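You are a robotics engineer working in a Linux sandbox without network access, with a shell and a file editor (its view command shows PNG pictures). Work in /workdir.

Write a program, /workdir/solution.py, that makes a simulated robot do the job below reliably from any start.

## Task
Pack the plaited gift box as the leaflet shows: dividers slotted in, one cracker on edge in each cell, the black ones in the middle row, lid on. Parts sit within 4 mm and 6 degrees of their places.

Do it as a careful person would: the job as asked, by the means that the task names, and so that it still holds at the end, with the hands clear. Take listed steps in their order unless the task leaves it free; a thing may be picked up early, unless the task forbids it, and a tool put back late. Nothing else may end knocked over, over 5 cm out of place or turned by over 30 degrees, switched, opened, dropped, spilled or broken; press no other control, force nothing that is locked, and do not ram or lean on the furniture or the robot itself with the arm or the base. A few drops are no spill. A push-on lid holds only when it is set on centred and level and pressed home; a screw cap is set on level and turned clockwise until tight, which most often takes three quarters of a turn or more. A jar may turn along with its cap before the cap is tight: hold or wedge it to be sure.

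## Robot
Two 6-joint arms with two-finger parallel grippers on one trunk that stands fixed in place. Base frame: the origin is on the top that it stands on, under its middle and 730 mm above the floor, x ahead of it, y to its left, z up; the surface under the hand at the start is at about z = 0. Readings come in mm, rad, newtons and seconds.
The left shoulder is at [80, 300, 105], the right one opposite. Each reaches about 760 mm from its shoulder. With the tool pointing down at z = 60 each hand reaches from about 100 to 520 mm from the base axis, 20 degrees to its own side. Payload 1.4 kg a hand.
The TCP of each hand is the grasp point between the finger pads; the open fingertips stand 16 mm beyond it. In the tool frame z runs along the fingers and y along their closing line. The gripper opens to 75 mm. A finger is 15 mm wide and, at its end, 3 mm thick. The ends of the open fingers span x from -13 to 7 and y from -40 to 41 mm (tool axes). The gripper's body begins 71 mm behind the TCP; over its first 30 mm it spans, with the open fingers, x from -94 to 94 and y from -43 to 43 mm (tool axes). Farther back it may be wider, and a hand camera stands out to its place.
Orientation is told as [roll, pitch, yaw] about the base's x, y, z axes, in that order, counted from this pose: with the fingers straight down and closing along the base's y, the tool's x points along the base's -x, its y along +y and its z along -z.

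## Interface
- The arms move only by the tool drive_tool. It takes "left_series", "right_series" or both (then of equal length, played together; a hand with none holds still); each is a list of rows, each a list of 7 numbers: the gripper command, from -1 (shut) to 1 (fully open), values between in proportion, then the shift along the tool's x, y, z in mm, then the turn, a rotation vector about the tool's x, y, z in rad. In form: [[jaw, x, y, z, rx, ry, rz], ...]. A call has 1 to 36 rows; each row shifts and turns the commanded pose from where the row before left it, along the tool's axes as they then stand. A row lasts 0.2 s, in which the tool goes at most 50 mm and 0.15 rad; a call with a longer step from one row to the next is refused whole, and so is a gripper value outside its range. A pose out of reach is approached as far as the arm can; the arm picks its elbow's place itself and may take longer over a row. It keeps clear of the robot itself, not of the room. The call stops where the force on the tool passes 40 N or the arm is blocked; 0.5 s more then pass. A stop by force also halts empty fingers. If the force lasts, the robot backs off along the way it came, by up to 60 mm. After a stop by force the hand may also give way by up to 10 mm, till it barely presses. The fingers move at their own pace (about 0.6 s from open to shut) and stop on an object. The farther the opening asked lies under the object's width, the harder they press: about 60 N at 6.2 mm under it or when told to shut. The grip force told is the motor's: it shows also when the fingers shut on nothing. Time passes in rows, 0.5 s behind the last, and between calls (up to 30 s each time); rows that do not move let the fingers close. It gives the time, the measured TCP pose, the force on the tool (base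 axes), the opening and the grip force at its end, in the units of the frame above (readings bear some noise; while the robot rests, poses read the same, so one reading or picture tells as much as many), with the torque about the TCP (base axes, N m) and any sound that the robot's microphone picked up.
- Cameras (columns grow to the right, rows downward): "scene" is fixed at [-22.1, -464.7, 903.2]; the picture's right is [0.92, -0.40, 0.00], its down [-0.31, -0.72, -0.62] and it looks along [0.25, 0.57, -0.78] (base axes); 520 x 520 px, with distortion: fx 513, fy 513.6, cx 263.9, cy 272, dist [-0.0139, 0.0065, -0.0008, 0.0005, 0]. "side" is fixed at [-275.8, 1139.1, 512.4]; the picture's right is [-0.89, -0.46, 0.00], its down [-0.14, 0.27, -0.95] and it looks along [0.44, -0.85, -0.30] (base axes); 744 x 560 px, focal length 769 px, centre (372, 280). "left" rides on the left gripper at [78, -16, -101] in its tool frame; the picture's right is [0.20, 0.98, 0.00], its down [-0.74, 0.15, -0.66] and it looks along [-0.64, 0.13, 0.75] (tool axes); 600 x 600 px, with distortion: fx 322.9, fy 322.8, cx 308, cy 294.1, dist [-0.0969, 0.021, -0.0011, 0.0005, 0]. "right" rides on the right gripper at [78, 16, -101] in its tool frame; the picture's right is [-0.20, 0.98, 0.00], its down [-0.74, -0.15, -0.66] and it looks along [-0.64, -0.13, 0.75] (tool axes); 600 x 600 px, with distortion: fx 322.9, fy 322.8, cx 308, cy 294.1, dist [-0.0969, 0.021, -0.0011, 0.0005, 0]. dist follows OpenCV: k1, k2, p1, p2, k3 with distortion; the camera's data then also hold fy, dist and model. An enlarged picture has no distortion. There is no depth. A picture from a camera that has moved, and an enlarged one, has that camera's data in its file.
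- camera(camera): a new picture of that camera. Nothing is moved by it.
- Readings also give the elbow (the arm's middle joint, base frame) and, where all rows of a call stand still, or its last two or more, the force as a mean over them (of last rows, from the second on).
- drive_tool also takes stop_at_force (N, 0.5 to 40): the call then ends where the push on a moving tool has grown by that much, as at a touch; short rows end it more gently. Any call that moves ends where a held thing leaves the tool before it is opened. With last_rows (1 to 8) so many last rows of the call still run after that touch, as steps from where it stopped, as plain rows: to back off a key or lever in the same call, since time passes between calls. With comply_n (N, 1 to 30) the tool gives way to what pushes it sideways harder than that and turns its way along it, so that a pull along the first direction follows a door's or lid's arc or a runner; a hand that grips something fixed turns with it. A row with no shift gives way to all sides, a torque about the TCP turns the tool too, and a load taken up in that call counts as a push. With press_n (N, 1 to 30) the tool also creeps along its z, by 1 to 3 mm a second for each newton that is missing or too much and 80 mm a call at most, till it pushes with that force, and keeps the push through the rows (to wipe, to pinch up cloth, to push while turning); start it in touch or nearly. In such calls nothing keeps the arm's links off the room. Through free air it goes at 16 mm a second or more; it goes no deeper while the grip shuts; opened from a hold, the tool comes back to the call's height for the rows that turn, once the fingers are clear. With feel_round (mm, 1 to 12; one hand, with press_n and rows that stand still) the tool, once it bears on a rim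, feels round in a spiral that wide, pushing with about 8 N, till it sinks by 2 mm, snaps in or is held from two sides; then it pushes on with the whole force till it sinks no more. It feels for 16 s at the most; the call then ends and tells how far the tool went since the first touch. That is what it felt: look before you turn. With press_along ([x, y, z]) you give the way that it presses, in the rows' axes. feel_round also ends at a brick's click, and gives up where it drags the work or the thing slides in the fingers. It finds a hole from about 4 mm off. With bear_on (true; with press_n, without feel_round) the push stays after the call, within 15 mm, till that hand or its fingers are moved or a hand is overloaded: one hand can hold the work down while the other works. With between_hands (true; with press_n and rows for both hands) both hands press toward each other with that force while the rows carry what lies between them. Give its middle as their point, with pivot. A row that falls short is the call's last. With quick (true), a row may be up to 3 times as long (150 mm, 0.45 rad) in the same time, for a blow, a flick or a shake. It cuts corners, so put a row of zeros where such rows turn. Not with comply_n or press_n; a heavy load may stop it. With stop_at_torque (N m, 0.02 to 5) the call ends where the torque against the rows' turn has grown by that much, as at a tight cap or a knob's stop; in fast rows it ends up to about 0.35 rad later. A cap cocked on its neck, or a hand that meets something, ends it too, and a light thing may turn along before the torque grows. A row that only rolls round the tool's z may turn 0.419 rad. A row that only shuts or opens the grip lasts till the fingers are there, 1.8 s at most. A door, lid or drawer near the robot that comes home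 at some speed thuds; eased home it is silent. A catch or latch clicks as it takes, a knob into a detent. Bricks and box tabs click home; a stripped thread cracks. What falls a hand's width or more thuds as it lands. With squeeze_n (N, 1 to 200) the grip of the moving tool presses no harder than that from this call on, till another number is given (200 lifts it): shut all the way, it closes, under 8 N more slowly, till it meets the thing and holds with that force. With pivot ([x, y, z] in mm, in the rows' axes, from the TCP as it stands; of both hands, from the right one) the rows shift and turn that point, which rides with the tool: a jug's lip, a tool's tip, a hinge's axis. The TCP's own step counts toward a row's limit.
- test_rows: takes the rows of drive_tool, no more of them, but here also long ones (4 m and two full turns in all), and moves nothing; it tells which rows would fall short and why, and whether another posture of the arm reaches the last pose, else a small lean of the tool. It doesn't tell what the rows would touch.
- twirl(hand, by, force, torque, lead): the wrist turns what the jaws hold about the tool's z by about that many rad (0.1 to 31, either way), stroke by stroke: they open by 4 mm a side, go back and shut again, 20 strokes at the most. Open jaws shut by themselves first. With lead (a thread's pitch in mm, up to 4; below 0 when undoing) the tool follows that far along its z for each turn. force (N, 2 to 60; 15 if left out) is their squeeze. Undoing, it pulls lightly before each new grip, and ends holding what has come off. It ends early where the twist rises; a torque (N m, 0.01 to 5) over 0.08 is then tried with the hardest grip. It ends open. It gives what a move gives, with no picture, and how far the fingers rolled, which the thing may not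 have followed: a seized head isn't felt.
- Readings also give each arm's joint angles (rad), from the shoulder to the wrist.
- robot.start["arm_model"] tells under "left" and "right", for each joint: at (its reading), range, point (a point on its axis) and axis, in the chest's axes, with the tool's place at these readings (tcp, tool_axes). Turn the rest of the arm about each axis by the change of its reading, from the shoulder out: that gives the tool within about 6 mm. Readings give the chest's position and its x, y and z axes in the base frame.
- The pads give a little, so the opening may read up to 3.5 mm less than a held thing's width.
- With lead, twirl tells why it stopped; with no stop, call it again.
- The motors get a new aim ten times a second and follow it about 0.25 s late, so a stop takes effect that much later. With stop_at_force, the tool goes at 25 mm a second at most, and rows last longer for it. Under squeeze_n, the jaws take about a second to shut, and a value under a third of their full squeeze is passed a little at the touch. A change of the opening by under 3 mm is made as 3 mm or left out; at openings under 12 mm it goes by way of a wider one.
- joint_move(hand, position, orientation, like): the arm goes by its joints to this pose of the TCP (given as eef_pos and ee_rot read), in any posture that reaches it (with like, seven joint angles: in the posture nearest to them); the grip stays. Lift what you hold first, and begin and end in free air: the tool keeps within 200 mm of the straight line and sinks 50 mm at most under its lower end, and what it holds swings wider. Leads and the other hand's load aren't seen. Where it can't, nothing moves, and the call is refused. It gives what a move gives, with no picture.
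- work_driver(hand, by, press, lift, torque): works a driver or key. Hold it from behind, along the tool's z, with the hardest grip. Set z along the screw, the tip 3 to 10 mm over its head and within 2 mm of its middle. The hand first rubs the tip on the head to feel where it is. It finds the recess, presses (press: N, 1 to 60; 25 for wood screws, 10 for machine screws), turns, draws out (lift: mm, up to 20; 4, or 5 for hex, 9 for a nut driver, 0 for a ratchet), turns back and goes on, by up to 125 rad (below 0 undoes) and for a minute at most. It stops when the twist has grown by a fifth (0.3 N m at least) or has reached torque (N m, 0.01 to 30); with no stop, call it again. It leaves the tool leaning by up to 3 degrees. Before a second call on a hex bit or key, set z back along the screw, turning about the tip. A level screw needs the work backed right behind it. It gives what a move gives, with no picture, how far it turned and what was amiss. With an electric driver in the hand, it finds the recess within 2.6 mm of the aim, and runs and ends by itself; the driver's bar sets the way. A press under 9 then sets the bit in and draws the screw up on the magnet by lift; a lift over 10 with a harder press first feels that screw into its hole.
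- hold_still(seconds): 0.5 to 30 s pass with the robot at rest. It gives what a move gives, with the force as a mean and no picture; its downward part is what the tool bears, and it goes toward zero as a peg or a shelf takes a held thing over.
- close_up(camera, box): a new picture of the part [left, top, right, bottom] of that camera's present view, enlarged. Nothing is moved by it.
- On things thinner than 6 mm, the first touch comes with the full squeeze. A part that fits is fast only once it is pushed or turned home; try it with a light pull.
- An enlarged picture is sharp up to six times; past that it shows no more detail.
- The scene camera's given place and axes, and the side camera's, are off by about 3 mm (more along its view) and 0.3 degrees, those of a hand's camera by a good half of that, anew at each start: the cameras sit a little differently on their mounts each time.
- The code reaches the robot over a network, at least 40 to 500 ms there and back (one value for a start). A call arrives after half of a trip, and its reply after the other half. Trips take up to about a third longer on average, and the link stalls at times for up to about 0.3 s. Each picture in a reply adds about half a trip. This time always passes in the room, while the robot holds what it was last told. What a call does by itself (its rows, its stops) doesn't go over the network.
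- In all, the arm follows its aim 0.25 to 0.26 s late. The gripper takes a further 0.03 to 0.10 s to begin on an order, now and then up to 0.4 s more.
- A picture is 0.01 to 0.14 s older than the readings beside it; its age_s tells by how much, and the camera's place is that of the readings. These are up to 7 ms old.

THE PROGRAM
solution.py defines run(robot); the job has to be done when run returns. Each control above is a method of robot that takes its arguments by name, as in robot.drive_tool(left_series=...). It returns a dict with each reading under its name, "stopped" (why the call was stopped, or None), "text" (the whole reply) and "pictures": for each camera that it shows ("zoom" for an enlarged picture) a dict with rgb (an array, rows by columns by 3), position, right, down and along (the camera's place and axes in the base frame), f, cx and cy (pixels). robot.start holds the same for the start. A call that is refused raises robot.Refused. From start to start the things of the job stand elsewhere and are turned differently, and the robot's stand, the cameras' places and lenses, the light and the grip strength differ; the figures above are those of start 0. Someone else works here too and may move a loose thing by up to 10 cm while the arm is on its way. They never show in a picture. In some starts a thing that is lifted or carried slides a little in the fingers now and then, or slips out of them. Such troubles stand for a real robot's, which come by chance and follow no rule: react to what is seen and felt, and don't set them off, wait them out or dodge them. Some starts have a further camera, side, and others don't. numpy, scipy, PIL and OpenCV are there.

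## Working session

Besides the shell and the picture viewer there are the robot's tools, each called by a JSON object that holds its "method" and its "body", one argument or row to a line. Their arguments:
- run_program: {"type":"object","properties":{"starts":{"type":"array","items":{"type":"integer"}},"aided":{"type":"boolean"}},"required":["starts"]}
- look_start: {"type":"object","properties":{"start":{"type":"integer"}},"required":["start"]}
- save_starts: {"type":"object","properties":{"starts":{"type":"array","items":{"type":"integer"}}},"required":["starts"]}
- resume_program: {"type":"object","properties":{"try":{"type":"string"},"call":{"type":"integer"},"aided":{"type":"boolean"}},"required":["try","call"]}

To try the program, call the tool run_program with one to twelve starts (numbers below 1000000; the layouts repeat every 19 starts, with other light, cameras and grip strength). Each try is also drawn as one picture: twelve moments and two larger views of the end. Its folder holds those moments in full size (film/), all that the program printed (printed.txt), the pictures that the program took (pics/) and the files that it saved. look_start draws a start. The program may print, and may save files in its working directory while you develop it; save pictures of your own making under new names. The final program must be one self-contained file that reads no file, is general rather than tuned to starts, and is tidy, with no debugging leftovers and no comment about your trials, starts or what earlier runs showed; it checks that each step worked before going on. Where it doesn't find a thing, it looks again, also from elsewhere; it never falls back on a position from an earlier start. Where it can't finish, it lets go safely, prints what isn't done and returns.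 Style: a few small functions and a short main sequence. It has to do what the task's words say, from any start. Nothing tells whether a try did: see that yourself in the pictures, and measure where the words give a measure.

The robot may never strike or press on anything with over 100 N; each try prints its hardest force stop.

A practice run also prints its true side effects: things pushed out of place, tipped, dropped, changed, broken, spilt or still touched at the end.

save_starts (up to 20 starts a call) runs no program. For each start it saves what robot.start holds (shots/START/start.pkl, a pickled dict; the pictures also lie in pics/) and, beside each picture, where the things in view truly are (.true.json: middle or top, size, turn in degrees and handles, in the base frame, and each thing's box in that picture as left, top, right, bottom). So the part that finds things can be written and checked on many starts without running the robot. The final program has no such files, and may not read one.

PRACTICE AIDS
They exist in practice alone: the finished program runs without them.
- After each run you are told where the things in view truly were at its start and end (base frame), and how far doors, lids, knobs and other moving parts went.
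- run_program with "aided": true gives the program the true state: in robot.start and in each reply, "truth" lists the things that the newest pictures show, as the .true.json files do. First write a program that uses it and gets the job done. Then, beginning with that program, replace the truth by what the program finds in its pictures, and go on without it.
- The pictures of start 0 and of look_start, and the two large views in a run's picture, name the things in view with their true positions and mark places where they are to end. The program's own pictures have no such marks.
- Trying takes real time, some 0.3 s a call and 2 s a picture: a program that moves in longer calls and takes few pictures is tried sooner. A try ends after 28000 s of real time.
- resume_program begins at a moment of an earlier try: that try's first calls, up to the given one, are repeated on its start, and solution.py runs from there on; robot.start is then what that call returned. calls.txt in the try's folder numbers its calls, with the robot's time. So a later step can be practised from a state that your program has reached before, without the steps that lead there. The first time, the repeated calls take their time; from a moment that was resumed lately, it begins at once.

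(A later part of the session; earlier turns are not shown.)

```bash
cd /workdir/dev; cat p4_arm.py p5_plan.py
```

```text
# ---------------------------------------------------------------- arms

JOINT_RANGE = np.array([(-2.5, -1.53, 0.3, -1.53, 0.04, -2.05), (2.5, 2.05, 3.05, 1.53, 3.10, 2.05)])
UPPER_ARM, FOREARM, ELBOW_BEND, WRIST, TOOL_REACH = 264.0, 252.3, 1.811, 74.0, np.array([-44, 0, -166.3])
FINGER_CUTS = [cuboid((-7.6, 4.9), (0.4, 3.2), [16]), cuboid((-31.3, 4.9), (1.7, 8), [-10.7]),
               cuboid((-52.9, 5.4), (2.8, 17.6), [-35]), cuboid((-90, 10), (0, 28), [-62])]
PALM, CAMERA = cuboid((-100, 16), (-62, 62), (-130, -60)), cuboid((16, 100), (-40, 40), (-130, -78))
HAND_POINTS = np.vstack([cuboid((-95, -44, 12), (-45, 0, 45), (-65, -110)), cuboid((45, 90), (-16, 16), [-105]), [(0, 0, 0)]])
FINGERTIPS = cuboid((-8, 5), (-20, 20), [16])
POSTS = np.vstack([cuboid([60], (-300, 300), (20, 60, 100)), cuboid([-10], [0], range(0, 300, 40))])
TRAVEL_HEIGHT = 95
FOLDED, STRETCHED = (-0.4, 2.0, 0.4, np.pi / 2, 0), (0.7, 1.0, 0.3, np.pi / 2, 0)


def fingers(opening):
    """Both fingers in three lengths each, from the tips back."""
    return [(np.vstack(cuts) + (0, opening / 2, 0)) * (1, side, 1) for cuts in zip(FINGER_CUTS, FINGER_CUTS[1:]) for side in (-1, 1)]


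@functools.lru_cache
def hand(*openings):
    """The room that a hand takes up while its fingers go through these openings."""
    return Shape(painted('grey', [*np.concatenate([fingers(opening) for opening in openings], axis=1), PALM, CAMERA]))


class Arm:
    """One arm. Its poses are true ones: the readings plus the error that its camera last measured."""

    def __init__(self, robot, side):
        self.robot, self.side, self.base = robot, side, np.array([60, 300 if side == 'left' else -300, 105.0])
        self.read(robot.start)
        self.mount = self.given_mount = inv(self.reading) @ camera_pose(robot.start['pictures'][side])
        self.error, self.jaw, self.parked, self.mount_errors = np.eye(4), 1.0, False, []
        self.partner = self.part = self.hold = None

    def read(self, reply):
        turn = Rotation.from_euler('xyz', reply[self.side + '_ee_rot']).as_rotvec()
        self.reading = frame(reply[self.side + '_eef_pos'], turn) @ DOWN
        self.opening, self.squeeze = reply[self.side + '_opening'], reply[self.side + '_grasp_force']
        note(self, reply=reply)

    def corrected(self, pose, error):
        return frame(pose[:3, 3]) @ error @ frame(-pose[:3, 3]) @ pose

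    def pose(self):
        return self.corrected(self.reading, self.error)

    def to_reading(self, pose):
        return self.corrected(pose, frame(-self.error[:3, 3], -turn_of(self.error)))

    def correct(self, motion):
        """Takes note that the hand truly is at motion @ pose."""
        true, read = motion @ self.pose(), self.reading
        self.error = frame(true[:3, 3] - read[:3, 3], turn_of(true @ inv(read)))

    def grips(self):
        """Whether something is between the fingers; a slack grip is read a second time."""
        if self.opening > 0.8 and self.squeeze < 0.8:
            self.read(self.robot.hold_still(seconds=1.5))
            note('SLACK', self.opening, self.squeeze)
        return self.opening > 0.8 and self.squeeze > 0.8

    def links(self, q):
        """Poses of the shoulder, elbow, wrist and tool at these joint angles."""
        shoulder = upright(self.base, q[0]) @ frame((20, 0, 0), (0, q[1], 0))
        elbow = shoulder @ frame((0, 0, UPPER_ARM), (0, q[2] - ELBOW_BEND, 0))
        wrist = elbow @ frame((FOREARM, 0, 0), (0, q[3] + ELBOW_BEND - np.pi, 0))
        roll = wrist @ frame((0, 0, -WRIST), (q[4] - np.pi / 2, 0, 0)) @ upright((0, 0, 0), q[5])
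        return shoulder, elbow, wrist, roll @ frame(TOOL_REACH) @ DOWN

    def joints(self, reading):
        """Joint angles for a reading; beyond its reach the elbow comes out straight, outside its range."""
        centre = mapped(reading, TOOL_REACH) - self.base
        swivel = np.arctan2(centre[1], centre[0])
        axes = upright((0, 0, 0), -swivel) @ reading @ DOWN
        pitch = np.arctan2(axes[0, 2], axes[2, 2])
        out, up = norm(centre[:2]) - 20 + WRIST * np.sin(pitch), centre[2] + WRIST * np.cos(pitch)
        span = np.hypot(out, up)
        a, b = (np.arccos(np.clip((p * p + span * span - r * r) / (2 * p * span), -1, 1))
                for p, r in ((UPPER_ARM, FOREARM), (FOREARM, UPPER_ARM)))
        shoulder, elbow = np.arctan2(out, up) - a, a + b + ELBOW_BEND - np.pi / 2
        return np.array([swivel, shoulder, elbow, pitch + np.pi - shoulder - elbow,
                         np.arccos(np.clip(axes[1, 2], -1, 1)), np.arctan2(axes[1, 0], axes[1, 1])])

    def margin(self, pose):
        """How far the joints stay from their ends at this pose, and the hand from the robot's own parts."""
        reading = self.to_reading(pose)
        q = self.joints(reading)
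        upper_arm = np.linspace(*(link[:3, 3] for link in self.links(q)[:2]), 8)
        distance = norm(mapped(reading, HAND_POINTS)[:, None] - np.vstack([POSTS, upper_arm]), axis=2).min()
        return min((q - JOINT_RANGE[0]).min(), (JOINT_RANGE[1] - q).min(), (distance - 65) / 150)

    def skeleton(self, pose):
        """Points along the arm and round the hand at this pose."""
        reading = self.to_reading(pose)
        spots = [link[:3, 3] for link in self.links(self.joints(reading))[:3]] + [mapped(reading, TOOL_REACH)]
        return np.vstack([*np.linspace(spots[:-1], spots[1:], 8), mapped(reading, HAND_POINTS)])

    def lowest(self, pose):
        """How far the fingertips and what they hold are over the table with the hand at this pose."""
        load = FINGERTIPS if self.hold is None else np.vstack([FINGERTIPS, mapped(self.hold, self.part.shape.corners)])
        return mapped(pose, load)[:, 2].min()

    def aloft(self, pose):
        """The pose with its load at travel height, leant outward as far as the wrist needs for that."""
        x, y = pose[:2, 3] - self.base[:2]
        poses = [self.corrected(pose, frame(turn=np.array([y, -x, 0]) * lean / np.hypot(x, y))) for lean in np.arange(0, 0.8, 0.05)]
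        poses = [above(leant, max(0, TRAVEL_HEIGHT - self.lowest(leant))) for leant in poses]
        return max(poses, key=lambda high: min(self.margin(high), 0.06))

    def tips(self, pose, colour='grey'):
        return Thing('fingers', Shape(painted(colour, fingers(self.opening)[:4])), pose)

    def hand_solids(self):
        return [mapped(self.pose(), solid + grown) for solid in (*fingers(self.opening), PALM) for grown in ((1, -1.5, 1), (1, 1.5, 1))]

    def arm_solids(self):
        spots = [self.base - (0, 0, 70)] + [link[:3, 3] for link in self.links(self.joints(self.reading))]
        spots[-1] = mapped(self.reading, (-44, 0, -90))
        cube = slab(36, 36, (-36, 36))
        return [np.vstack([a + cube, b + cube]) for a, b in zip(spots, spots[1:])] + self.hand_solids()

    def drive(self, rows, **options):
        """Plays rows of shifts and turns, as far as they go, and notices if either hand loses its part."""
        rows = [[self.jaw, *map(float, row)] for row in rows]
        for first in range(0, len(rows), 36):
            reply = self.robot.drive_tool(**{self.side + '_series': rows[first:first + 36]}, **options)
            for arm in (self, self.partner):
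                arm.read(reply)
                if arm.hold is not None and not arm.grips():
                    arm.hold = None
                    raise Slipped(arm.pose()[:3, 3])
            if reply['stopped']:
                break

    def follow(self, readings, stride):
        rows, last = [], self.reading
        for reading in readings:
            change, last = inv(last) @ reading, reading
            shift, turn = change[:3, 3], turn_of(change)
            count = int(max(norm(shift) / stride, norm(turn) / 0.13)) + 1
            rows += [np.r_[shift @ frame(turn=turn * i / count)[:3, :3], turn] / count for i in range(count)]
        self.drive(rows)

    def line(self, pose, stride=12):
        self.follow([self.to_reading(pose)], stride)

    def shift(self, way, stride=4):
        """Moves the hand's aim by this much, wherever the hand has got to."""
        self.line(frame(way) @ self.pose(), stride)

    def touch_down(self):
        """Creeps straight down till the hand bears lightly on something."""
        self.drive(np.zeros((12, 6)), press_n=2, press_along=list(-self.pose()[2, :3]))

    def arc(self, *postures):
        """Readings along the way through these postures, with all joints turning evenly unless the load hangs low."""
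        for start, end in zip(postures, postures[1:]):
            for share in np.linspace(0, 1, int(abs(end - start).max() / 0.09) + 2)[1:]:
                reading = self.links(start + (end - start) * share)[-1]
                pose = self.corrected(reading, self.error)
                yield self.to_reading(self.aloft(pose)) if self.lowest(pose) < TRAVEL_HEIGHT - 8 else reading

    def folded(self, swivel):
        """The folded posture at this swivel, but on the arm's own side while the other arm is at work."""
        return np.r_[swivel if self.partner.parked or swivel * self.base[1] > 0 else 0, FOLDED]

    def swing(self, end, fold):
        """Goes up and, clear of all things, to a posture: folded on the way if asked to, or else if it is held up.

        Tells whether it has got there.
        """
        self.parked = False
        for fold in (fold, True):
            high = self.to_reading(self.aloft(self.pose()))
            start = self.joints(high)
            self.follow([high, *self.arc(start, *[self.folded(start[0]), self.folded(end[0])] * fold, end)], 40)
            if norm((self.reading - self.links(end)[-1])[:3, 3]) < 50:
                return True
            self.shift((0, 0, 40), stride=12)
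        return False

    def travel(self, pose):
        """Goes to a place over this pose; tells whether the hand has got there."""
        return self.swing(self.joints(self.to_reading(self.aloft(pose))), self.parked)

    def park(self):
        """Turns the arm outward and stretches it there, out of the way and out of view."""
        self.parked = self.parked or self.swing(np.r_[2.4 * np.sign(self.base[1]), STRETCHED], True)

    def set_jaws(self, width):
        self.jaw = float(np.clip(width / 37.5 - 1, -1, 1))
        self.drive(np.zeros((1, 6)))

    def let_go(self, width):
        self.hold = None
        self.set_jaws(width)

    def pinch(self, width):
        """Shuts lightly on a brittle thing: again and again, each time 1 mm farther, till the fingers bear on it.

        Each time they end in their shortest and gentlest strokes: asked for a little less, they go just 3 mm.
        """
        wide = self.opening
        for aim in np.arange(min(width + 4.1, 68.1), width - 6, -1):
            strokes = int(np.clip((wide - aim) // 3 - 1, 1, 3))
            self.set_jaws(aim + 3 * strokes)
            for _ in range(strokes):
                self.set_jaws(self.opening - 2.4)
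            if self.squeeze > (3.3 if self.opening < width + 0.5 else 7):
                return
            self.set_jaws(wide)

    def look(self, points=None):
        """A view from the hand camera, enlarged round the given points. Both hands are masked, but for the other's holding tips."""
        box = (0, 0, 600, 600)
        if points is not None:
            lens = self.robot.start['pictures'][self.side]
            seen = mapped(inv(self.pose() @ self.mount), points)
            pixels = (seen[:, :2] / np.maximum(seen[:, 2:], 1) * lens['f'] + (lens['cx'], lens['cy'])).clip(0, 600)
            half = np.clip(np.ptp(pixels, axis=0).max() / 2 + 20, 100, 300)
            middle = ((pixels.min(0) + pixels.max(0)) / 2).clip(half, 600 - half)
            box = (*(middle - half), *(middle + half))
        view = View(self.robot.close_up(camera=self.side, box=[int(edge) for edge in box])['pictures']['zoom'])
        self.reading = view.pose @ inv(self.given_mount)
        if self.hold is None:
            self.find_fingers(view)
        view.pose = self.pose() @ self.mount
        view.hide(self.hand_solids() + self.partner.hand_solids()[0 if self.partner.hold is None else 8:])
        return view

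    def find_fingers(self, view):
        """Learns from the empty fingers in the view how the camera truly sits on the hand."""
        view.pose = self.given_mount
        for colour in ('grey', 'dark'):
            motion, score = fit(view, [self.tips(np.eye(4), colour)], [], np.eye(4), np.repeat([2, 0.002], 3), tries=3, blur=2.5)
            self.mount_errors.append((score, *motion[:3, 3]))
        errors = np.array(self.mount_errors)
        self.mount = frame(-np.median(errors[errors[:, 0] >= 0.7 * errors[:, 0].max(), 1:], axis=0)) @ self.given_mount




# ---------------------------------------------------------------- the job

ROUGH, FINE = np.array([8, 8, 8, 0.04, 0.04, 0.04]), np.array([3, 3, 3, 0.015, 0.015, 0.015])
IN_JIG = np.array([1.5, 1.5, 0.2, 0.002, 0.002, 0.01])
IN_HOLDER = np.array([2.5, 0.7, 0.2, 0.01, 0.002, 0.005])
IN_HAND = np.array([2, 0.8, 2, 0.002, 0.02, 0.002])
ASTRAY = np.array([8, 0.3, 6, 0, 0.08, 0])
IN_PLACE = np.array([2, 2, 2, 0.03, 0.01, 0.02])
ON_TABLE = np.array([5, 5, 0.3, 0.002, 0.002, 0.1])
ANYHOW = np.array([5, 5, 5, 0.1, 0.1, 0.1])
IN_SEAT = {'stand': (1.5, 0.6, 0.3, 0.03, 0, 0.02), 'box': (2.5, 1.5, 0.3, 0.05, 0, 0.04), 'block': (10, 0.4, 0.3, 0.03, 0, 0.005)}
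LEAST_SCORE = {'box': 0.2, 'lid': 0.3, 'block': 0.24, 'stand': 0.2, 'fingers': 0.12}
# Stances of a watching hand: turns round the box, distances, and heights with tilts.
AT_CORNER = ((0.6, 0.45, -0.45, 0.3, -0.3), (220, 240, 260), ((150, 0.6), (160, 0.4), (130, 0.7)))
AT_END = ((0, 0.2, -0.2, 0.4), (200, 225, 250), ((215, 0.3), (195, 0.4), (170, 0.5)))
ARM_ERROR, BERTH, ATTEMPTS = 14, 15, 8


def corners(group):
    return np.vstack([thing.corners() for thing in group])


def sliding(pose, shift, turn):
    """The ways in which a thing at this pose can slide and turn on the table, as rows in its own axes."""
    return np.kron(np.eye(2), pose[:3, :3]) * np.c_[[shift, shift, 0, 0, 0, turn]]


def cloud(things, spot, reach):
    points = np.vstack([mapped(thing.pose, thing.shape.cloud) for thing in things])
    return points[norm(points - spot, axis=1) < reach]


def clearance(shape, pose, points):
    """How far a shape at this pose stays from the points and from the table, which it may just touch."""
    local = np.float32(mapped(inv(pose), points).T)
    return min(mapped(pose, shape.corners)[:, 2].min() + 3,
               *((planes[:, :3] @ local + planes[:, 3:]).max(0).min(initial=99) for planes, _ in shape.parts))


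def backed(grip, distance):
    return frame(grip.back * distance) @ grip.pose


def way_round(arm, part, goal, grasp):
    """The better of a part's two ways round in its place, with the hand at this pose on it, and the joints' room then."""
    heights = (0, HANDLING[part.name].entry + 20)
    return max(((goal @ way, min(arm.margin(above(goal @ way, height) @ grasp) for height in heights)) for way in BOTH_WAYS),
               key=lambda choice: choice[1])


# A way to take a part: its merit, the joints' room at the goal, the part's spin, the grip, and whether the part can be
# packed so or has to change hands first.
Option = collections.namedtuple('Option', 'merit room spin grip packs')


def options(arm, part, goal, obstacles, berth):
    """The ways in which the arm may take a part, keeping its hand this berth from the obstacles if it can.

    A cracker that stands is best not spun, for it would roll in its cell.
    """
    handling, points = HANDLING[part.name], cloud(obstacles, part.middle(), 200)
    for grip in handling.grips:
        room = way_round(arm, part, goal, grip.pose)[1]
        packs = grip.packs and room > -0.1
        for spin in handling.spins:
            clear = np.inf
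            for distance in (-3 if grip.packs else 5, 35):
                if clear > -6:
                    clear = min(clear, clearance(hand(grip.opening, grip.width), part.pose @ spin @ backed(grip, distance), points))
            if clear > -6:
                merit = grip.merit + 3 * packs + 1.5 * min(clear / berth, 1) + 0.7 * min(clear, 0) - (spin[2, 2] < 1) * part.pose[2, 2]
                yield Option(merit, room if packs else 1, spin, grip, packs)


def rate(arm, pose, option, distance):
    """An option's merit with the part at this pose: the more room for the joints and the steeper the way in, the better."""
    pose = pose @ option.spin
    room = min(option.room, *(arm.margin(pose @ backed(option.grip, back)) for back in (0, distance)))
    return option.merit + 10 * min(room, 0.15) + room / 2 - 20 * (room < -0.1) + 3 * pose[2, :3] @ option.grip.back


def plan(arms, part, goal, obstacles, berth, attempt):
    """The best arm and option; with each further attempt more is left to chance."""
    random = np.random.default_rng(attempt)
    merit, arm, option = max(((rate(arm, part.pose, option, 33) - 0.1 * arm.parked + 0.06 * attempt * random.normal(), arm, option)
                              for arm in arms for option in options(arm, part, goal, obstacles, berth)),
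                             key=lambda choice: choice[0], default=(-99, None, None))
    if merit < -8:
        raise Trouble('no hand can get at it')
    return arm, option


def meeting(giver, taker, part, goal):
    """A pose of the giver's hand in the air from which the other hand can take the part."""
    aloft = frame((0, 0, 500))
    ways = sorted(options(taker, Thing(part.name, part.shape, aloft @ giver.hold), goal,
                          [Thing('hand', hand(round(giver.opening)), aloft)], BERTH), key=lambda option: -option.merit)
    ways = [option for option in ways if option.merit > ways[0].merit - 0.6]
    random, choices = np.random.default_rng(0), []
    for pose in scatter((310, 0, 230), (80, 110, 40), 12000):
        wrist = mapped(pose, TOOL_REACH)
        if ways and wrist[2] > 170 and (wrist - pose[:3, 3])[1] * np.sign(giver.base[1]) > 40 and (room := giver.margin(pose)) > 0.12:
            choices += [(rate(taker, pose @ giver.hold, ways[index], 90) + 3 * min(room, 0.3), pose)
                        for index in random.integers(len(ways), size=10)]
    if not choices:
        raise Trouble('it cannot change hands')
    return max(choices, key=lambda choice: choice[0])[1]


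def vacancy(arm, part, box, things):
    """A pose of the hand at which its part rests on a free piece of the table."""
    points = cloud(things, box.middle(), 600)
    spots = [spot for spot in cuboid(range(150, 451, 20), box.pose[1, 3] + np.arange(-240, 241, 20), [0])
             if 200 < norm(spot - arm.base) < 450]
    spot = max(spots, key=lambda spot: norm((points - spot)[:, :2], axis=1).min())
    poses = [upright(spot, yaw) @ frame(turn=(0, -tilt, 0)) @ DOWN for yaw in np.arange(12) * np.pi / 6 for tilt in np.arange(-0.3, 0.61, 0.1)]
    poses = [above(pose, -arm.lowest(pose)) for pose in poses]
    return max(poses, key=lambda pose: 100 * min(arm.margin(pose), 0.1) + min(clearance(part.shape, pose @ arm.hold, points), 5)
               - mapped(pose @ arm.hold, part.shape.middle)[2] / 4)


def lookout(arm, box, stances, busy):
    """A pose on the arm's own side of the box for watching it: at the first stance that is in reach and clear of the
    other arm at its busy poses."""
    others = np.vstack([arm.partner.skeleton(pose) for pose in busy])
    poses = [upright(box.pose[:3, 3], (turn - np.pi / 2) * np.sign(arm.base[1])) @ frame((-distance, 0, height), (0, -tilt, 0)) @ DOWN
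             for turn, distance, (height, tilt) in itertools.product(*stances)]
    return max(poses, key=lambda pose: min(arm.margin(pose), 0.08, (norm(arm.skeleton(pose)[:, None] - others, axis=2).min() - 80) / 250))


def viewpoints(arm, spot, distance):
    """Three poses from which the hand's camera sees a spot, from sides as unlike as the arm can reach."""
    poses = [upright(spot, yaw) @ frame(turn=(roll, pitch, 0)) @ DOWN @ frame((0, 0, -distance))
             for yaw in np.arange(12) * np.pi / 6 for roll in (-0.45, 0, 0.45) for pitch in (-0.6, -0.3, 0, 0.3)]
    rooms = np.array([min(arm.margin(pose), 0.08, (EASELS - mapped(pose, HAND_POINTS)[:, 0].max()) / 150) for pose in poses])
    poses = [pose for pose, room in zip(poses, rooms) if room >= np.sort(rooms)[-6]]
    eyes = np.array([(pose @ arm.mount)[:3, 3] for pose in poses])
    chosen = [eyes[:, 2].argmax()]
    for _ in range(2):
        chosen.append(norm(eyes[:, None] - eyes[chosen], axis=2).min(1).argmax())
    return [poses[index] for index in chosen]


def descent(part, goal, eye):
    """The poses through which a part is steered down: till it has entered its place, a cracker to the floor."""
    if part.name == 'lid':
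        x, y = np.sign(mapped(inv(goal), eye.pose()[:3, 3])[:2])
        return [goal @ frame((x * out, y * out, height), (-0.075 * y * slant, 0.05 * x * slant, 0)) for height, out, slant in LID_WAY]
    heights = HANDLING[part.name].entry + np.array([28, 21, 15, 10, 6, 2, -2, -6, -10])
    return [above(goal, height) for height in (*heights, *((27, 20, 14, 8, 3, -1) if part.name in CRACKER else ()))]


def whole_view(robot, arms, camera):
    """A fixed camera's view, put together from its four enlarged quarters."""
    rows, columns = (size // 2 for size in robot.start['pictures'][camera]['rgb'].shape[:2])
    quarters = [[robot.close_up(camera=camera, box=[x, y, x + columns, y + rows])['pictures']['zoom']
                 for x in (0, columns)] for y in (0, rows)]
    view = View({**quarters[0][0], 'rgb': np.vstack([np.hstack([part['rgb'] for part in row]) for row in quarters])})
    view.hide([solid for arm in arms for solid in arm.arm_solids()])
    return view


def outlooks(robot, arms):
    """Views of the table, one after the other, from ever other places."""
    for arm in arms:
        arm.park()
    yield whole_view(robot, arms, 'scene')
    if 'side' in robot.start['pictures']:
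        yield whole_view(robot, arms, 'side')
    for arm in arms:
        for turn in (-np.pi / 2, np.pi / 2):
            arm.travel(upright((300, arm.base[1], 210), turn) @ frame(turn=(0, -0.4, 0)) @ DOWN)
            yield arm.look()
        arm.park()
```

```bash
cd /workdir/dev; cat p6_job.py
```

```text
class Finder:
    """Knows where the things are, and keeps that up to date by looking."""

    def __init__(self, robot):
        self.robot, self.arms = robot, [Arm(robot, 'left'), Arm(robot, 'right')]
        self.arms[0].partner, self.arms[1].partner = self.arms[::-1]
        self.things, self.box = [], None

    def family(self, holder):
        return [holder] + [thing for thing in self.things if thing.holder is holder is not thing]

    def rest(self, group):
        return [thing for thing in self.things if thing not in group]

    def missing(self):
        return [name for name, (count, _) in SOUGHT.items() for _ in range(count - sum(t.name == name for t in self.things))]

    def survey(self):
        """Finds the block, the stands, the box and the lid."""
        for view in outlooks(self.robot, self.arms):
            centres = [centre for centre in cuboid((210, 410), range(-700, 701, 200), [0])
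                       if view.shows(view.pixels(centre + slab(60, 60, [0]))).any()]
            for name in dict.fromkeys(self.missing()):
                view.hide([corners(self.family(thing)) for thing in self.things if thing.holder is thing])
                groups = [[Thing(*part[:2], frame((0, *part[2:]))) for part in parts] for parts in SOUGHT[name][1]]
                for score, group in sorted((place for group in groups for place in scan(view, group, centres)), key=lambda place: -place[0]):
                    if score > 0.32 and name in self.missing() and all(norm((group[0].pose - t.pose)[:2, 3]) > 70 for t in self.things):
                        for thing in group:
                            thing.holder = group[0]
                        self.things += group
            if not self.missing():
                self.box = next(thing for thing in self.things if thing.name == 'box')
                return
        raise Hopeless('not found: ' + ', '.join(self.missing()))

    def seek(self, holder):
        """Finds a holder that has been moved on the table; tells whether it could."""
        group = self.family(holder)
        for view in outlooks(self.robot, self.arms):
            score, found = max(scan(view, group, holder.pose[:3, 3] + slab(70, 70, [0]), self.rest(group)), key=lambda place: place[0])
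            if score > 0.32:
                for thing, there in zip(group, found):
                    thing.pose = there.pose
                return True
        return False

    def register(self, arm, view, group, spread, least=0.15):
        """Learns from where a group shows in the view where the hand truly is; tells whether it shows."""
        motion, score = fit(view, group, self.rest(group), frame(view.pose[:3, 3]), spread, tries=5 if spread is ROUGH else 2)
        if score > least:
            arm.correct(inv(motion))
            view.pose = inv(motion) @ view.pose
        return score > least

    def sight(self, arm, holder, spread=FINE):
        """An enlarged view of a holder and its parts, from which the hand learns where it truly is.

        If the hand may be far off, a whole view comes first, and what is too much for an arm's error is put down to the holder.
        """
        group, least = self.family(holder), LEAST_SCORE[holder.name]
        if spread is ROUGH:
            if not self.register(arm, arm.look(), group, spread, least):
                raise Lost(holder)
            if holder is not self.box:
                error = arm.error[:3, 3] * (1, 1, 0)
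                motion = frame(error * (ARM_ERROR / max(norm(error), ARM_ERROR) - 1))
                arm.correct(motion)
                for thing in group:
                    thing.pose = motion @ thing.pose
        view = arm.look(corners(group))
        if not self.register(arm, view, group, spread, 0.7 * least):
            raise Lost(holder)
        return view

    def match(self, view, part, pivot, spread):
        """The pose of a divider or the lid at which its edges fit the view best, and the score of that."""
        motion, score = fit(view, [part], self.rest([part]), pivot, spread)
        return motion @ part.pose, score

    def home(self, arm, part, spread=FINE):
        """A view from which the hand learns where it is to a part: by the part's holder, or by the loose part itself."""
        if part.holder.name in LEAST_SCORE:
            return self.sight(arm, part.holder, spread)
        view, others = arm.look(), self.rest([part])
        self.register(arm, view, others, spread)
        if part.name in CRACKER:
            pose, score = hunt([evidence(view, part, others)], part.shape, [part.pose], sliding(part.pose, spread[0], 0))
        else:
            pose, score = self.match(view, part, frame(part.middle()), ON_TABLE * spread[0] / 5)
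        note('HOME', round(score, 2), perr(pose, part.pose))
        if score < 0.1:
            raise Lost(part)
        part.pose = pose
        return view

    def inspect(self, arm, part, spot, distance):
        """Views of a spot from three sides; where something known stands near a part, they are enlarged round both."""
        arm.partner.park()
        others, views = self.rest([part]), []
        near = [thing for thing in others if thing.holder and len(cloud(self.family(thing.holder)[:1], part.middle(), 70))]
        for pose in viewpoints(arm, spot, distance):
            arm.travel(pose)
            arm.set_jaws(75)
            views.append(arm.look())
            self.register(arm, views[-1], others, ROUGH)
            if near:
                views[-1] = arm.look(corners([*near, part]))
                self.register(arm, views[-1], near, FINE)
        return views

    def seats(self, part):
        """The free places in which a holder would keep the part upright, with their holders."""
        seats = [(holder.pose @ place, holder) for kind, name, place in SEATS if name == part.name
                 for holder in self.things if holder.name == kind]
        return [(seat, holder) for seat, holder in seats
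                if all(norm(mapped(seat, part.shape.middle) - thing.middle()) > 12 for thing in self.rest([part]) if thing.name in HANDLING)]

    def identify(self, part, views, spot, reach):
        """Takes a part to be where the views show it best within reach of a spot: in a seat, on the table or anyhow.

        Tells whether they show it at all.
        """
        shape, others, close = part.shape, self.rest([part]), np.max(reach) < 50
        clues = [evidence(view, part, others) for view in views]
        obstacles = cloud(others, spot, np.ptp(shape.corners) / 2 + 35) if close else ()
        seeds = scatter(spot, reach, 5000 if close else 30000) @ frame(-shape.middle)
        kinds = [(seeds, np.diag(np.repeat([10, 0.33], 3)), obstacles, part, 0)]
        kinds += [([levelled(seed) @ rest for seed in seeds[::3]], sliding(rest, 10, 0.3), obstacles, part, 0.08) for rest in RESTS[part.name]]
        kinds += [([seat], np.diag(IN_SEAT[holder.name]), (), holder, 0.08) for seat, holder in self.seats(part)
                  if (abs(mapped(seat, shape.middle) - spot) < reach + 20).all()]
        finds = [(*hunt(clues, shape, *kind), holder, bonus) for *kind, holder, bonus in kinds]
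        part.pose, score, part.holder, bonus = max(finds, key=lambda find: find[1] + find[3])
        if part.name in CRACKER:
            part.pose = part.pose @ frame(turn=(0, np.arctan2(part.pose[2, 0], part.pose[2, 2]), 0))
        note(found(part, finds, clues, self))
        return score + bonus > 0.15

    def sharpen(self, part, views):
        """Fits a loose divider's or lid's edges to the views, either way up."""
        middle, finds = frame(part.shape.middle), []
        spread = ON_TABLE if abs(part.pose[2, :3]).max() > 0.9999 else ANYHOW
        for part.pose in (part.pose, part.pose @ middle @ frame(turn=(np.pi, 0, 0)) @ inv(middle)):
            scores = []
            for view, share in zip(views * 2, np.geomspace(1.5, 0.3, 6)):
                part.pose, score = self.match(view, part, frame(part.middle()), spread * share)
                scores.append(score)
            finds.append((part.pose, sum(scores[3:])))
        part.pose = max(finds, key=lambda find: find[1])[0]
        note('SHARP', [round(find[1], 2) for find in finds], part.middle(), part.pose[2, :3], compare(part, self.box))

    def examine(self, arm, part):
        """Looks closely at a part, and learns how it lies and in what; tells whether it is there."""
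        views = self.inspect(arm, part, part.middle(), 130)
        if not self.identify(part, views, part.middle(), 30):
            return False
        if part.holder is part and part.name not in CRACKER:
            self.sharpen(part, views)
        return True

    def handier(self, spot):
        return min(self.arms, key=lambda arm: abs(norm(spot - arm.base) - 340) + 40 * arm.parked)

    def searches(self, part, spot):
        """Views, with the middle and the reach of what to search in them: round a spot, then all over the table."""
        yield self.inspect(self.handier(spot), part, spot, 200), spot, np.array([220, 220, 40])
        for view in outlooks(self.robot, self.arms):
            yield [view], TABLE_MIDDLE, TABLE_REACH

    def locate(self, part, spot):
        """Finds a part that has got away near this spot."""
        part.pose, part.holder = NOWHERE, part
        for search in self.searches(part, np.r_[spot[:2], 30]):
            if self.identify(part, *search) and self.examine(self.handier(part.middle()), part):
                return
            part.pose, part.holder = NOWHERE, part
        raise Hopeless('it is not to be found')


class Packer(Finder):
    """Moves the parts."""

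    def __init__(self, robot):
        super().__init__(robot)
        self.packed, self.packs, self.handed = [], False, False

    def carrier(self):
        return next((arm for arm in self.arms if arm.hold is not None), None)

    def approach(self, arm, part, grip, start):
        """Homes in on a part from this far back, till it lies between the open fingers."""
        if not arm.travel(part.pose @ backed(grip, start)):
            raise Trouble('the hand does not get near')
        arm.set_jaws(grip.opening)
        self.home(arm, part, ROUGH)
        on_table = arm.lowest(part.pose @ grip.pose) < 2
        for distance in (70, 50, 34, 27, 21, 13, 6, 0)[2 * (start < 70):7 if on_table else 8]:
            aim = part.pose @ backed(grip, distance)
            arm.line(aim)
            view = self.home(arm, part)
            if distance < 21 and norm((arm.pose() - aim)[:3, 3]) > 8:
                raise Trouble('the hand is held up')
            if distance == 21 and part.name in DIVIDERS and part.holder is not part:
                pose, score = self.match(view, part, part.pose, IN_HOLDER)
                part.pose = pose if score > 0.35 else part.pose
        for _ in range(3):
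            aside = (inv(arm.pose()) @ part.pose @ backed(grip, distance))[1, 3]
            if abs(aside) < 0.9:
                break
            arm.shift(arm.pose()[:3, 1] * aside)
            self.home(arm, part)
        if on_table:
            arm.touch_down()
            arm.correct(frame((0, 0, -arm.lowest(arm.pose()))))

    def grasp(self, arm, part, grip):
        """Shuts the fingers on a part, lightly if it is brittle or taken by its edges."""
        off = (inv(arm.pose()) @ part.pose @ grip.pose)[:3, 3]
        note('GRIP', perr(arm.pose(), part.pose @ grip.pose), 'mount', (arm.given_mount - arm.mount)[:3, 3], len(arm.mount_errors))
        if abs(off[1]) > 2.5 or norm(off) > 7.5:
            raise Trouble('the hand does not get there')
        if part.name in CRACKER or grip.width > 40:
            arm.pinch(grip.width)
        else:
            arm.set_jaws(0)
        if not arm.grips():
            raise Trouble('the fingers shut on nothing')
        if arm.opening > grip.width + 1.8:
            raise Trouble('the fingers shut on something else')
        off = inv(arm.pose()) @ part.pose @ grip.pose
        arm.part, arm.hold = part, frame(off[:3, 3] * (1, 0, 1), turn_of(off) * (0, 1, 0)) @ inv(grip.pose)

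    def pick(self, part, arm, option):
        """Takes a part from where it lies, or from the other hand."""
        giver, part.pose = self.carrier(), part.pose @ option.spin
        note('==', part.name, arm.side, option.packs, option.grip.pose[:3, 2], option.grip.opening, part.pose[:3, 3], part.pose[:3, :3] @ option.grip.back)
        if not giver:
            arm.partner.park()
        try:
            self.approach(arm, part, option.grip, 90 if giver else 34)
            self.grasp(arm, part, option.grip)
        except Trouble:
            arm.set_jaws(option.grip.opening)
            arm.shift(part.pose[:3, :3] @ option.grip.back * 40, stride=8)
            raise
        part.holder, self.packs, self.handed = None, option.packs, bool(giver)
        if giver:
            giver.let_go(giver.opening + 14)
            giver.shift(giver.pose()[:3, 2] * -70, stride=10)
            giver.park()
        else:
            arm.shift((0, 0, 35), stride=8)

    def fetch(self, part, goal, attempt):
        """Gets a part into a hand that can pack it, by way of the other hand if need be."""
        if not self.carrier():
            self.pick(part, *plan(self.arms, part, goal, self.rest([part]), 4, attempt))
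        for _ in range(2):
            if self.packs:
                break
            giver = self.carrier()
            giver.travel(meeting(giver, giver.partner, part, goal))
            part.pose, part.holder = giver.pose() @ giver.hold, giver.tips(giver.pose())
            obstacles = [Thing('hand', hand(round(giver.opening)), giver.pose()), *self.rest([part])]
            self.pick(part, *plan([giver.partner], part, goal, obstacles, BERTH, attempt))
        if not self.packs:
            raise Trouble('no hand can bring it to its place')

    def post(self, eye, stance):
        """Brings a free hand to a pose from which it watches the box."""
        eye.travel(stance)
        eye.set_jaws(75)
        self.sight(eye, self.box, ROUGH)

    def side_view(self, eye, part):
        view = eye.look(corners([self.box, part]))
        view.hide(eye.partner.hand_solids())
        view.pose = inv(fit(view, [self.box], self.rest([self.box]), self.box.pose, IN_JIG)[0]) @ view.pose
        return view

    def gauge(self, arm, part):
        """Holds a part across the box, where the other hand's camera sees its face and so how it lies between the fingers."""
        eye, grasp = arm.partner, inv(arm.hold)
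        pose = arm.aloft(way_round(arm, part, self.box.pose @ ACROSS, grasp)[0] @ grasp)
        stance = lookout(eye, self.box, AT_END, [pose])
        if eye.margin(stance) > 0 and arm.travel(pose):
            self.post(eye, stance)
            self.watch(arm, arm, part, ROUGH)
            view = self.side_view(eye, part)
            note(gauged(view, part, self))
            part.pose = hunt([evidence(view, part, self.rest([part]))], part.shape, [part.pose], np.diag(ASTRAY))[0]
            note('GAUGE', compare(part, self.box))
            arm.hold = inv(arm.pose()) @ part.pose
            eye.park()

    def watch(self, eye, arm, part, spread=FINE):
        """Looks at the box and at the part in the hand."""
        part.pose = arm.pose() @ arm.hold
        if eye is arm:
            view = self.sight(arm, self.box, spread)
        else:
            view = self.side_view(eye, part)
            arm.correct(fit(view, [part], self.rest([part]), arm.pose(), spread, tries=5 if spread is ROUGH else 2)[0])
        part.pose = arm.pose() @ arm.hold
        note('OPEN', compare(part, self.box))
        if part.name in DIVIDERS:
            pose, score = self.match(view, part, part.pose @ frame(inv(arm.hold)[:3, 3]), IN_HAND)
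            if score > 0.25:
                if gap(pose, part.pose, part.shape.corners) > 4:
                    arm.hold = inv(arm.pose()) @ pose
                part.pose = pose

    def lower(self, eye, arm, part, goal, offset):
        """Lowers the part step by step, keeping it lined up; tells whether it has got home."""
        entry = HANDLING[part.name].entry
        for aim in descent(part, goal, eye):
            height = aim[2, 3] - goal[2, 3]
            aim = aim @ frame((*offset, 0)) if height > entry - 15 else aim
            if part.name in CRACKER:
                aim = above(aim, max(0, RIM - 1 - mapped(aim @ inv(arm.hold), FINGERTIPS)[:, 2].min()))
            arm.line(aim @ inv(part.pose) @ arm.pose(), stride=5)
            self.watch(eye, arm, part)
            note('ERR', round(height), perr(part.pose, aim), compare(part, self.box))
            if 3 < height < entry and part.pose[2, 3] - aim[2, 3] > (3 if height > entry - 5 else 5):
                return False
        if part.name in CRACKER:
            return norm((part.pose - goal)[:2, 3]) < 1.3
        for height in np.linspace(height, -2, round(height / 8) + 2)[1:]:
            arm.shift((0, 0, min(0, height + goal[2, 3] - part.pose[2, 3])))
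            self.watch(eye, arm, part)
            note('ERR', round(height), perr(part.pose, goal), compare(part, self.box))
            if part.pose[2, 3] - goal[2, 3] > max(height, 0) + 6:
                return False
        return True

    def place(self, arm, part, goal):
        """Carries a part over its place, lines it up, lowers it home, lets go and looks how it sits."""
        handling, eye, goal = HANDLING[part.name], arm, way_round(arm, part, goal, inv(arm.hold))[0]
        if part.name == 'lid':
            eye = arm.partner
            self.post(eye, lookout(eye, self.box, AT_CORNER, [above(goal, height) @ inv(arm.hold) for height in (0, 60)]))
        elif self.handed:
            self.gauge(arm, part)
        arm.travel(goal @ inv(arm.hold))
        self.watch(eye, arm, part, ROUGH)
        for offset in OFFSETS:
            if self.lower(eye, arm, part, goal, offset):
                break
            note('AGAIN')
            arm.shift((0, 0, goal[2, 3] + handling.entry + 30 - part.pose[2, 3]), stride=6)
            self.watch(eye, arm, part)
        else:
            raise Trouble('it does not go in')
        arm.let_go(handling.release)
        arm.shift((0, 0, 30), stride=6)
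        self.check(eye, part, goal)

    def check(self, eye, part, goal):
        """Learns how a part sits that has been let go in its place: by its edges if they tell, else from three sides."""
        part.pose, part.holder = goal, self.box
        if part.name not in CRACKER:
            pose, score = self.match(self.sight(eye, self.box), part, goal, IN_PLACE)
            note('AFTER', round(score, 2), perr(pose, goal), compare(Thing(part.name, part.shape, pose), self.box))
            if score > 0.15 and norm((pose - goal)[:3, 3]) < 3.2:
                return
        if not self.examine(eye, part):
            raise Lost(part)

    def sits(self, part, goal, slack=1.0):
        off = (mapped(inv(goal), part.middle()) - part.shape.middle) / (2.9, 3.8, 3.5)
        return part.holder is not None and norm(off) < slack and abs(part.pose[:3, 1] @ goal[:3, 1]) > np.cos(0.17)

    def set_down(self, arm):
        """Lays what a hand holds on a free piece of the table."""
        part, others = arm.part, self.rest([arm.part])
        pose = vacancy(arm, part, self.box, others)
        arm.partner.park()
        arm.travel(pose)
        part.pose = arm.pose() @ arm.hold
        self.register(arm, arm.look(), others, ROUGH)
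        arm.line(above(pose, 15))
        arm.touch_down()
        part.pose, part.holder = arm.pose() @ arm.hold, part
        arm.let_go(arm.opening + 14)
        arm.shift((0, 0, 40), stride=8)

    def recover(self, part, trouble):
        """Learns anew where things are after something has gone wrong."""
        lost = trouble.args[0] if isinstance(trouble, Lost) else None
        if lost and lost.name in SOUGHT and lost.pose[2, 2] > 0.9999 and lost.pose[2, 3] < 3 and self.seek(lost):
            return
        if self.carrier():
            self.set_down(self.carrier())
        self.locate(part, trouble.args[0] if isinstance(trouble, Slipped) else part.middle())

    def pack(self, name, place):
        """Brings the nearest part of this name to its place, trying anew while it does not sit there."""
        part, trouble = min((thing for thing in self.things if thing.name == name and thing not in self.packed),
                            key=lambda thing: norm(thing.pose[:2, 3] - (self.box.pose @ place)[:2, 3])), None
        for attempt in range(ATTEMPTS):
            try:
                if trouble:
                    self.recover(part, trouble)
                trouble, goal = None, self.box.pose @ place
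                if name in CRACKER or not self.sits(part, goal):
                    self.fetch(part, goal, attempt)
                    self.place(self.carrier(), part, goal)
                if self.sits(part, goal, 1.35 if name in CRACKER and not attempt else 1):
                    part.holder = self.box
                    return self.packed.append(part)
                note(tell(name, 'off', perr(part.pose, goal)[:3], part.holder.name))
            except Trouble as error:
                note(tell(name, error))
                trouble = error
        raise Hopeless(str(trouble or 'it does not sit in its place'))

    def finish(self):
        """Lays down what is still held and takes both arms out of the way."""
        with contextlib.suppress(Slipped):
            if self.carrier():
                self.set_down(self.carrier())
        for arm in self.arms:
            arm.park()


def run(robot):
    note((robot := Spy(robot)) and '')
    packer = Packer(robot)
    try:
        packer.survey()
        note([(t.name, t.pose[:2, 3], round(np.degrees(yaw_of(t.pose)))) for t in packer.things])
        for name, place in STEPS:
            packer.pack(name, place)
    except (Hopeless, robot.Refused) as reason:
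        print(f'Stopped: {reason}. Not packed:', ', '.join(name for name, _ in STEPS[len(packer.packed):]))
    packer.finish()
    scene_shot(robot, 'end', packer.box.pose[:3, 3] + (0, 0, 40))
```

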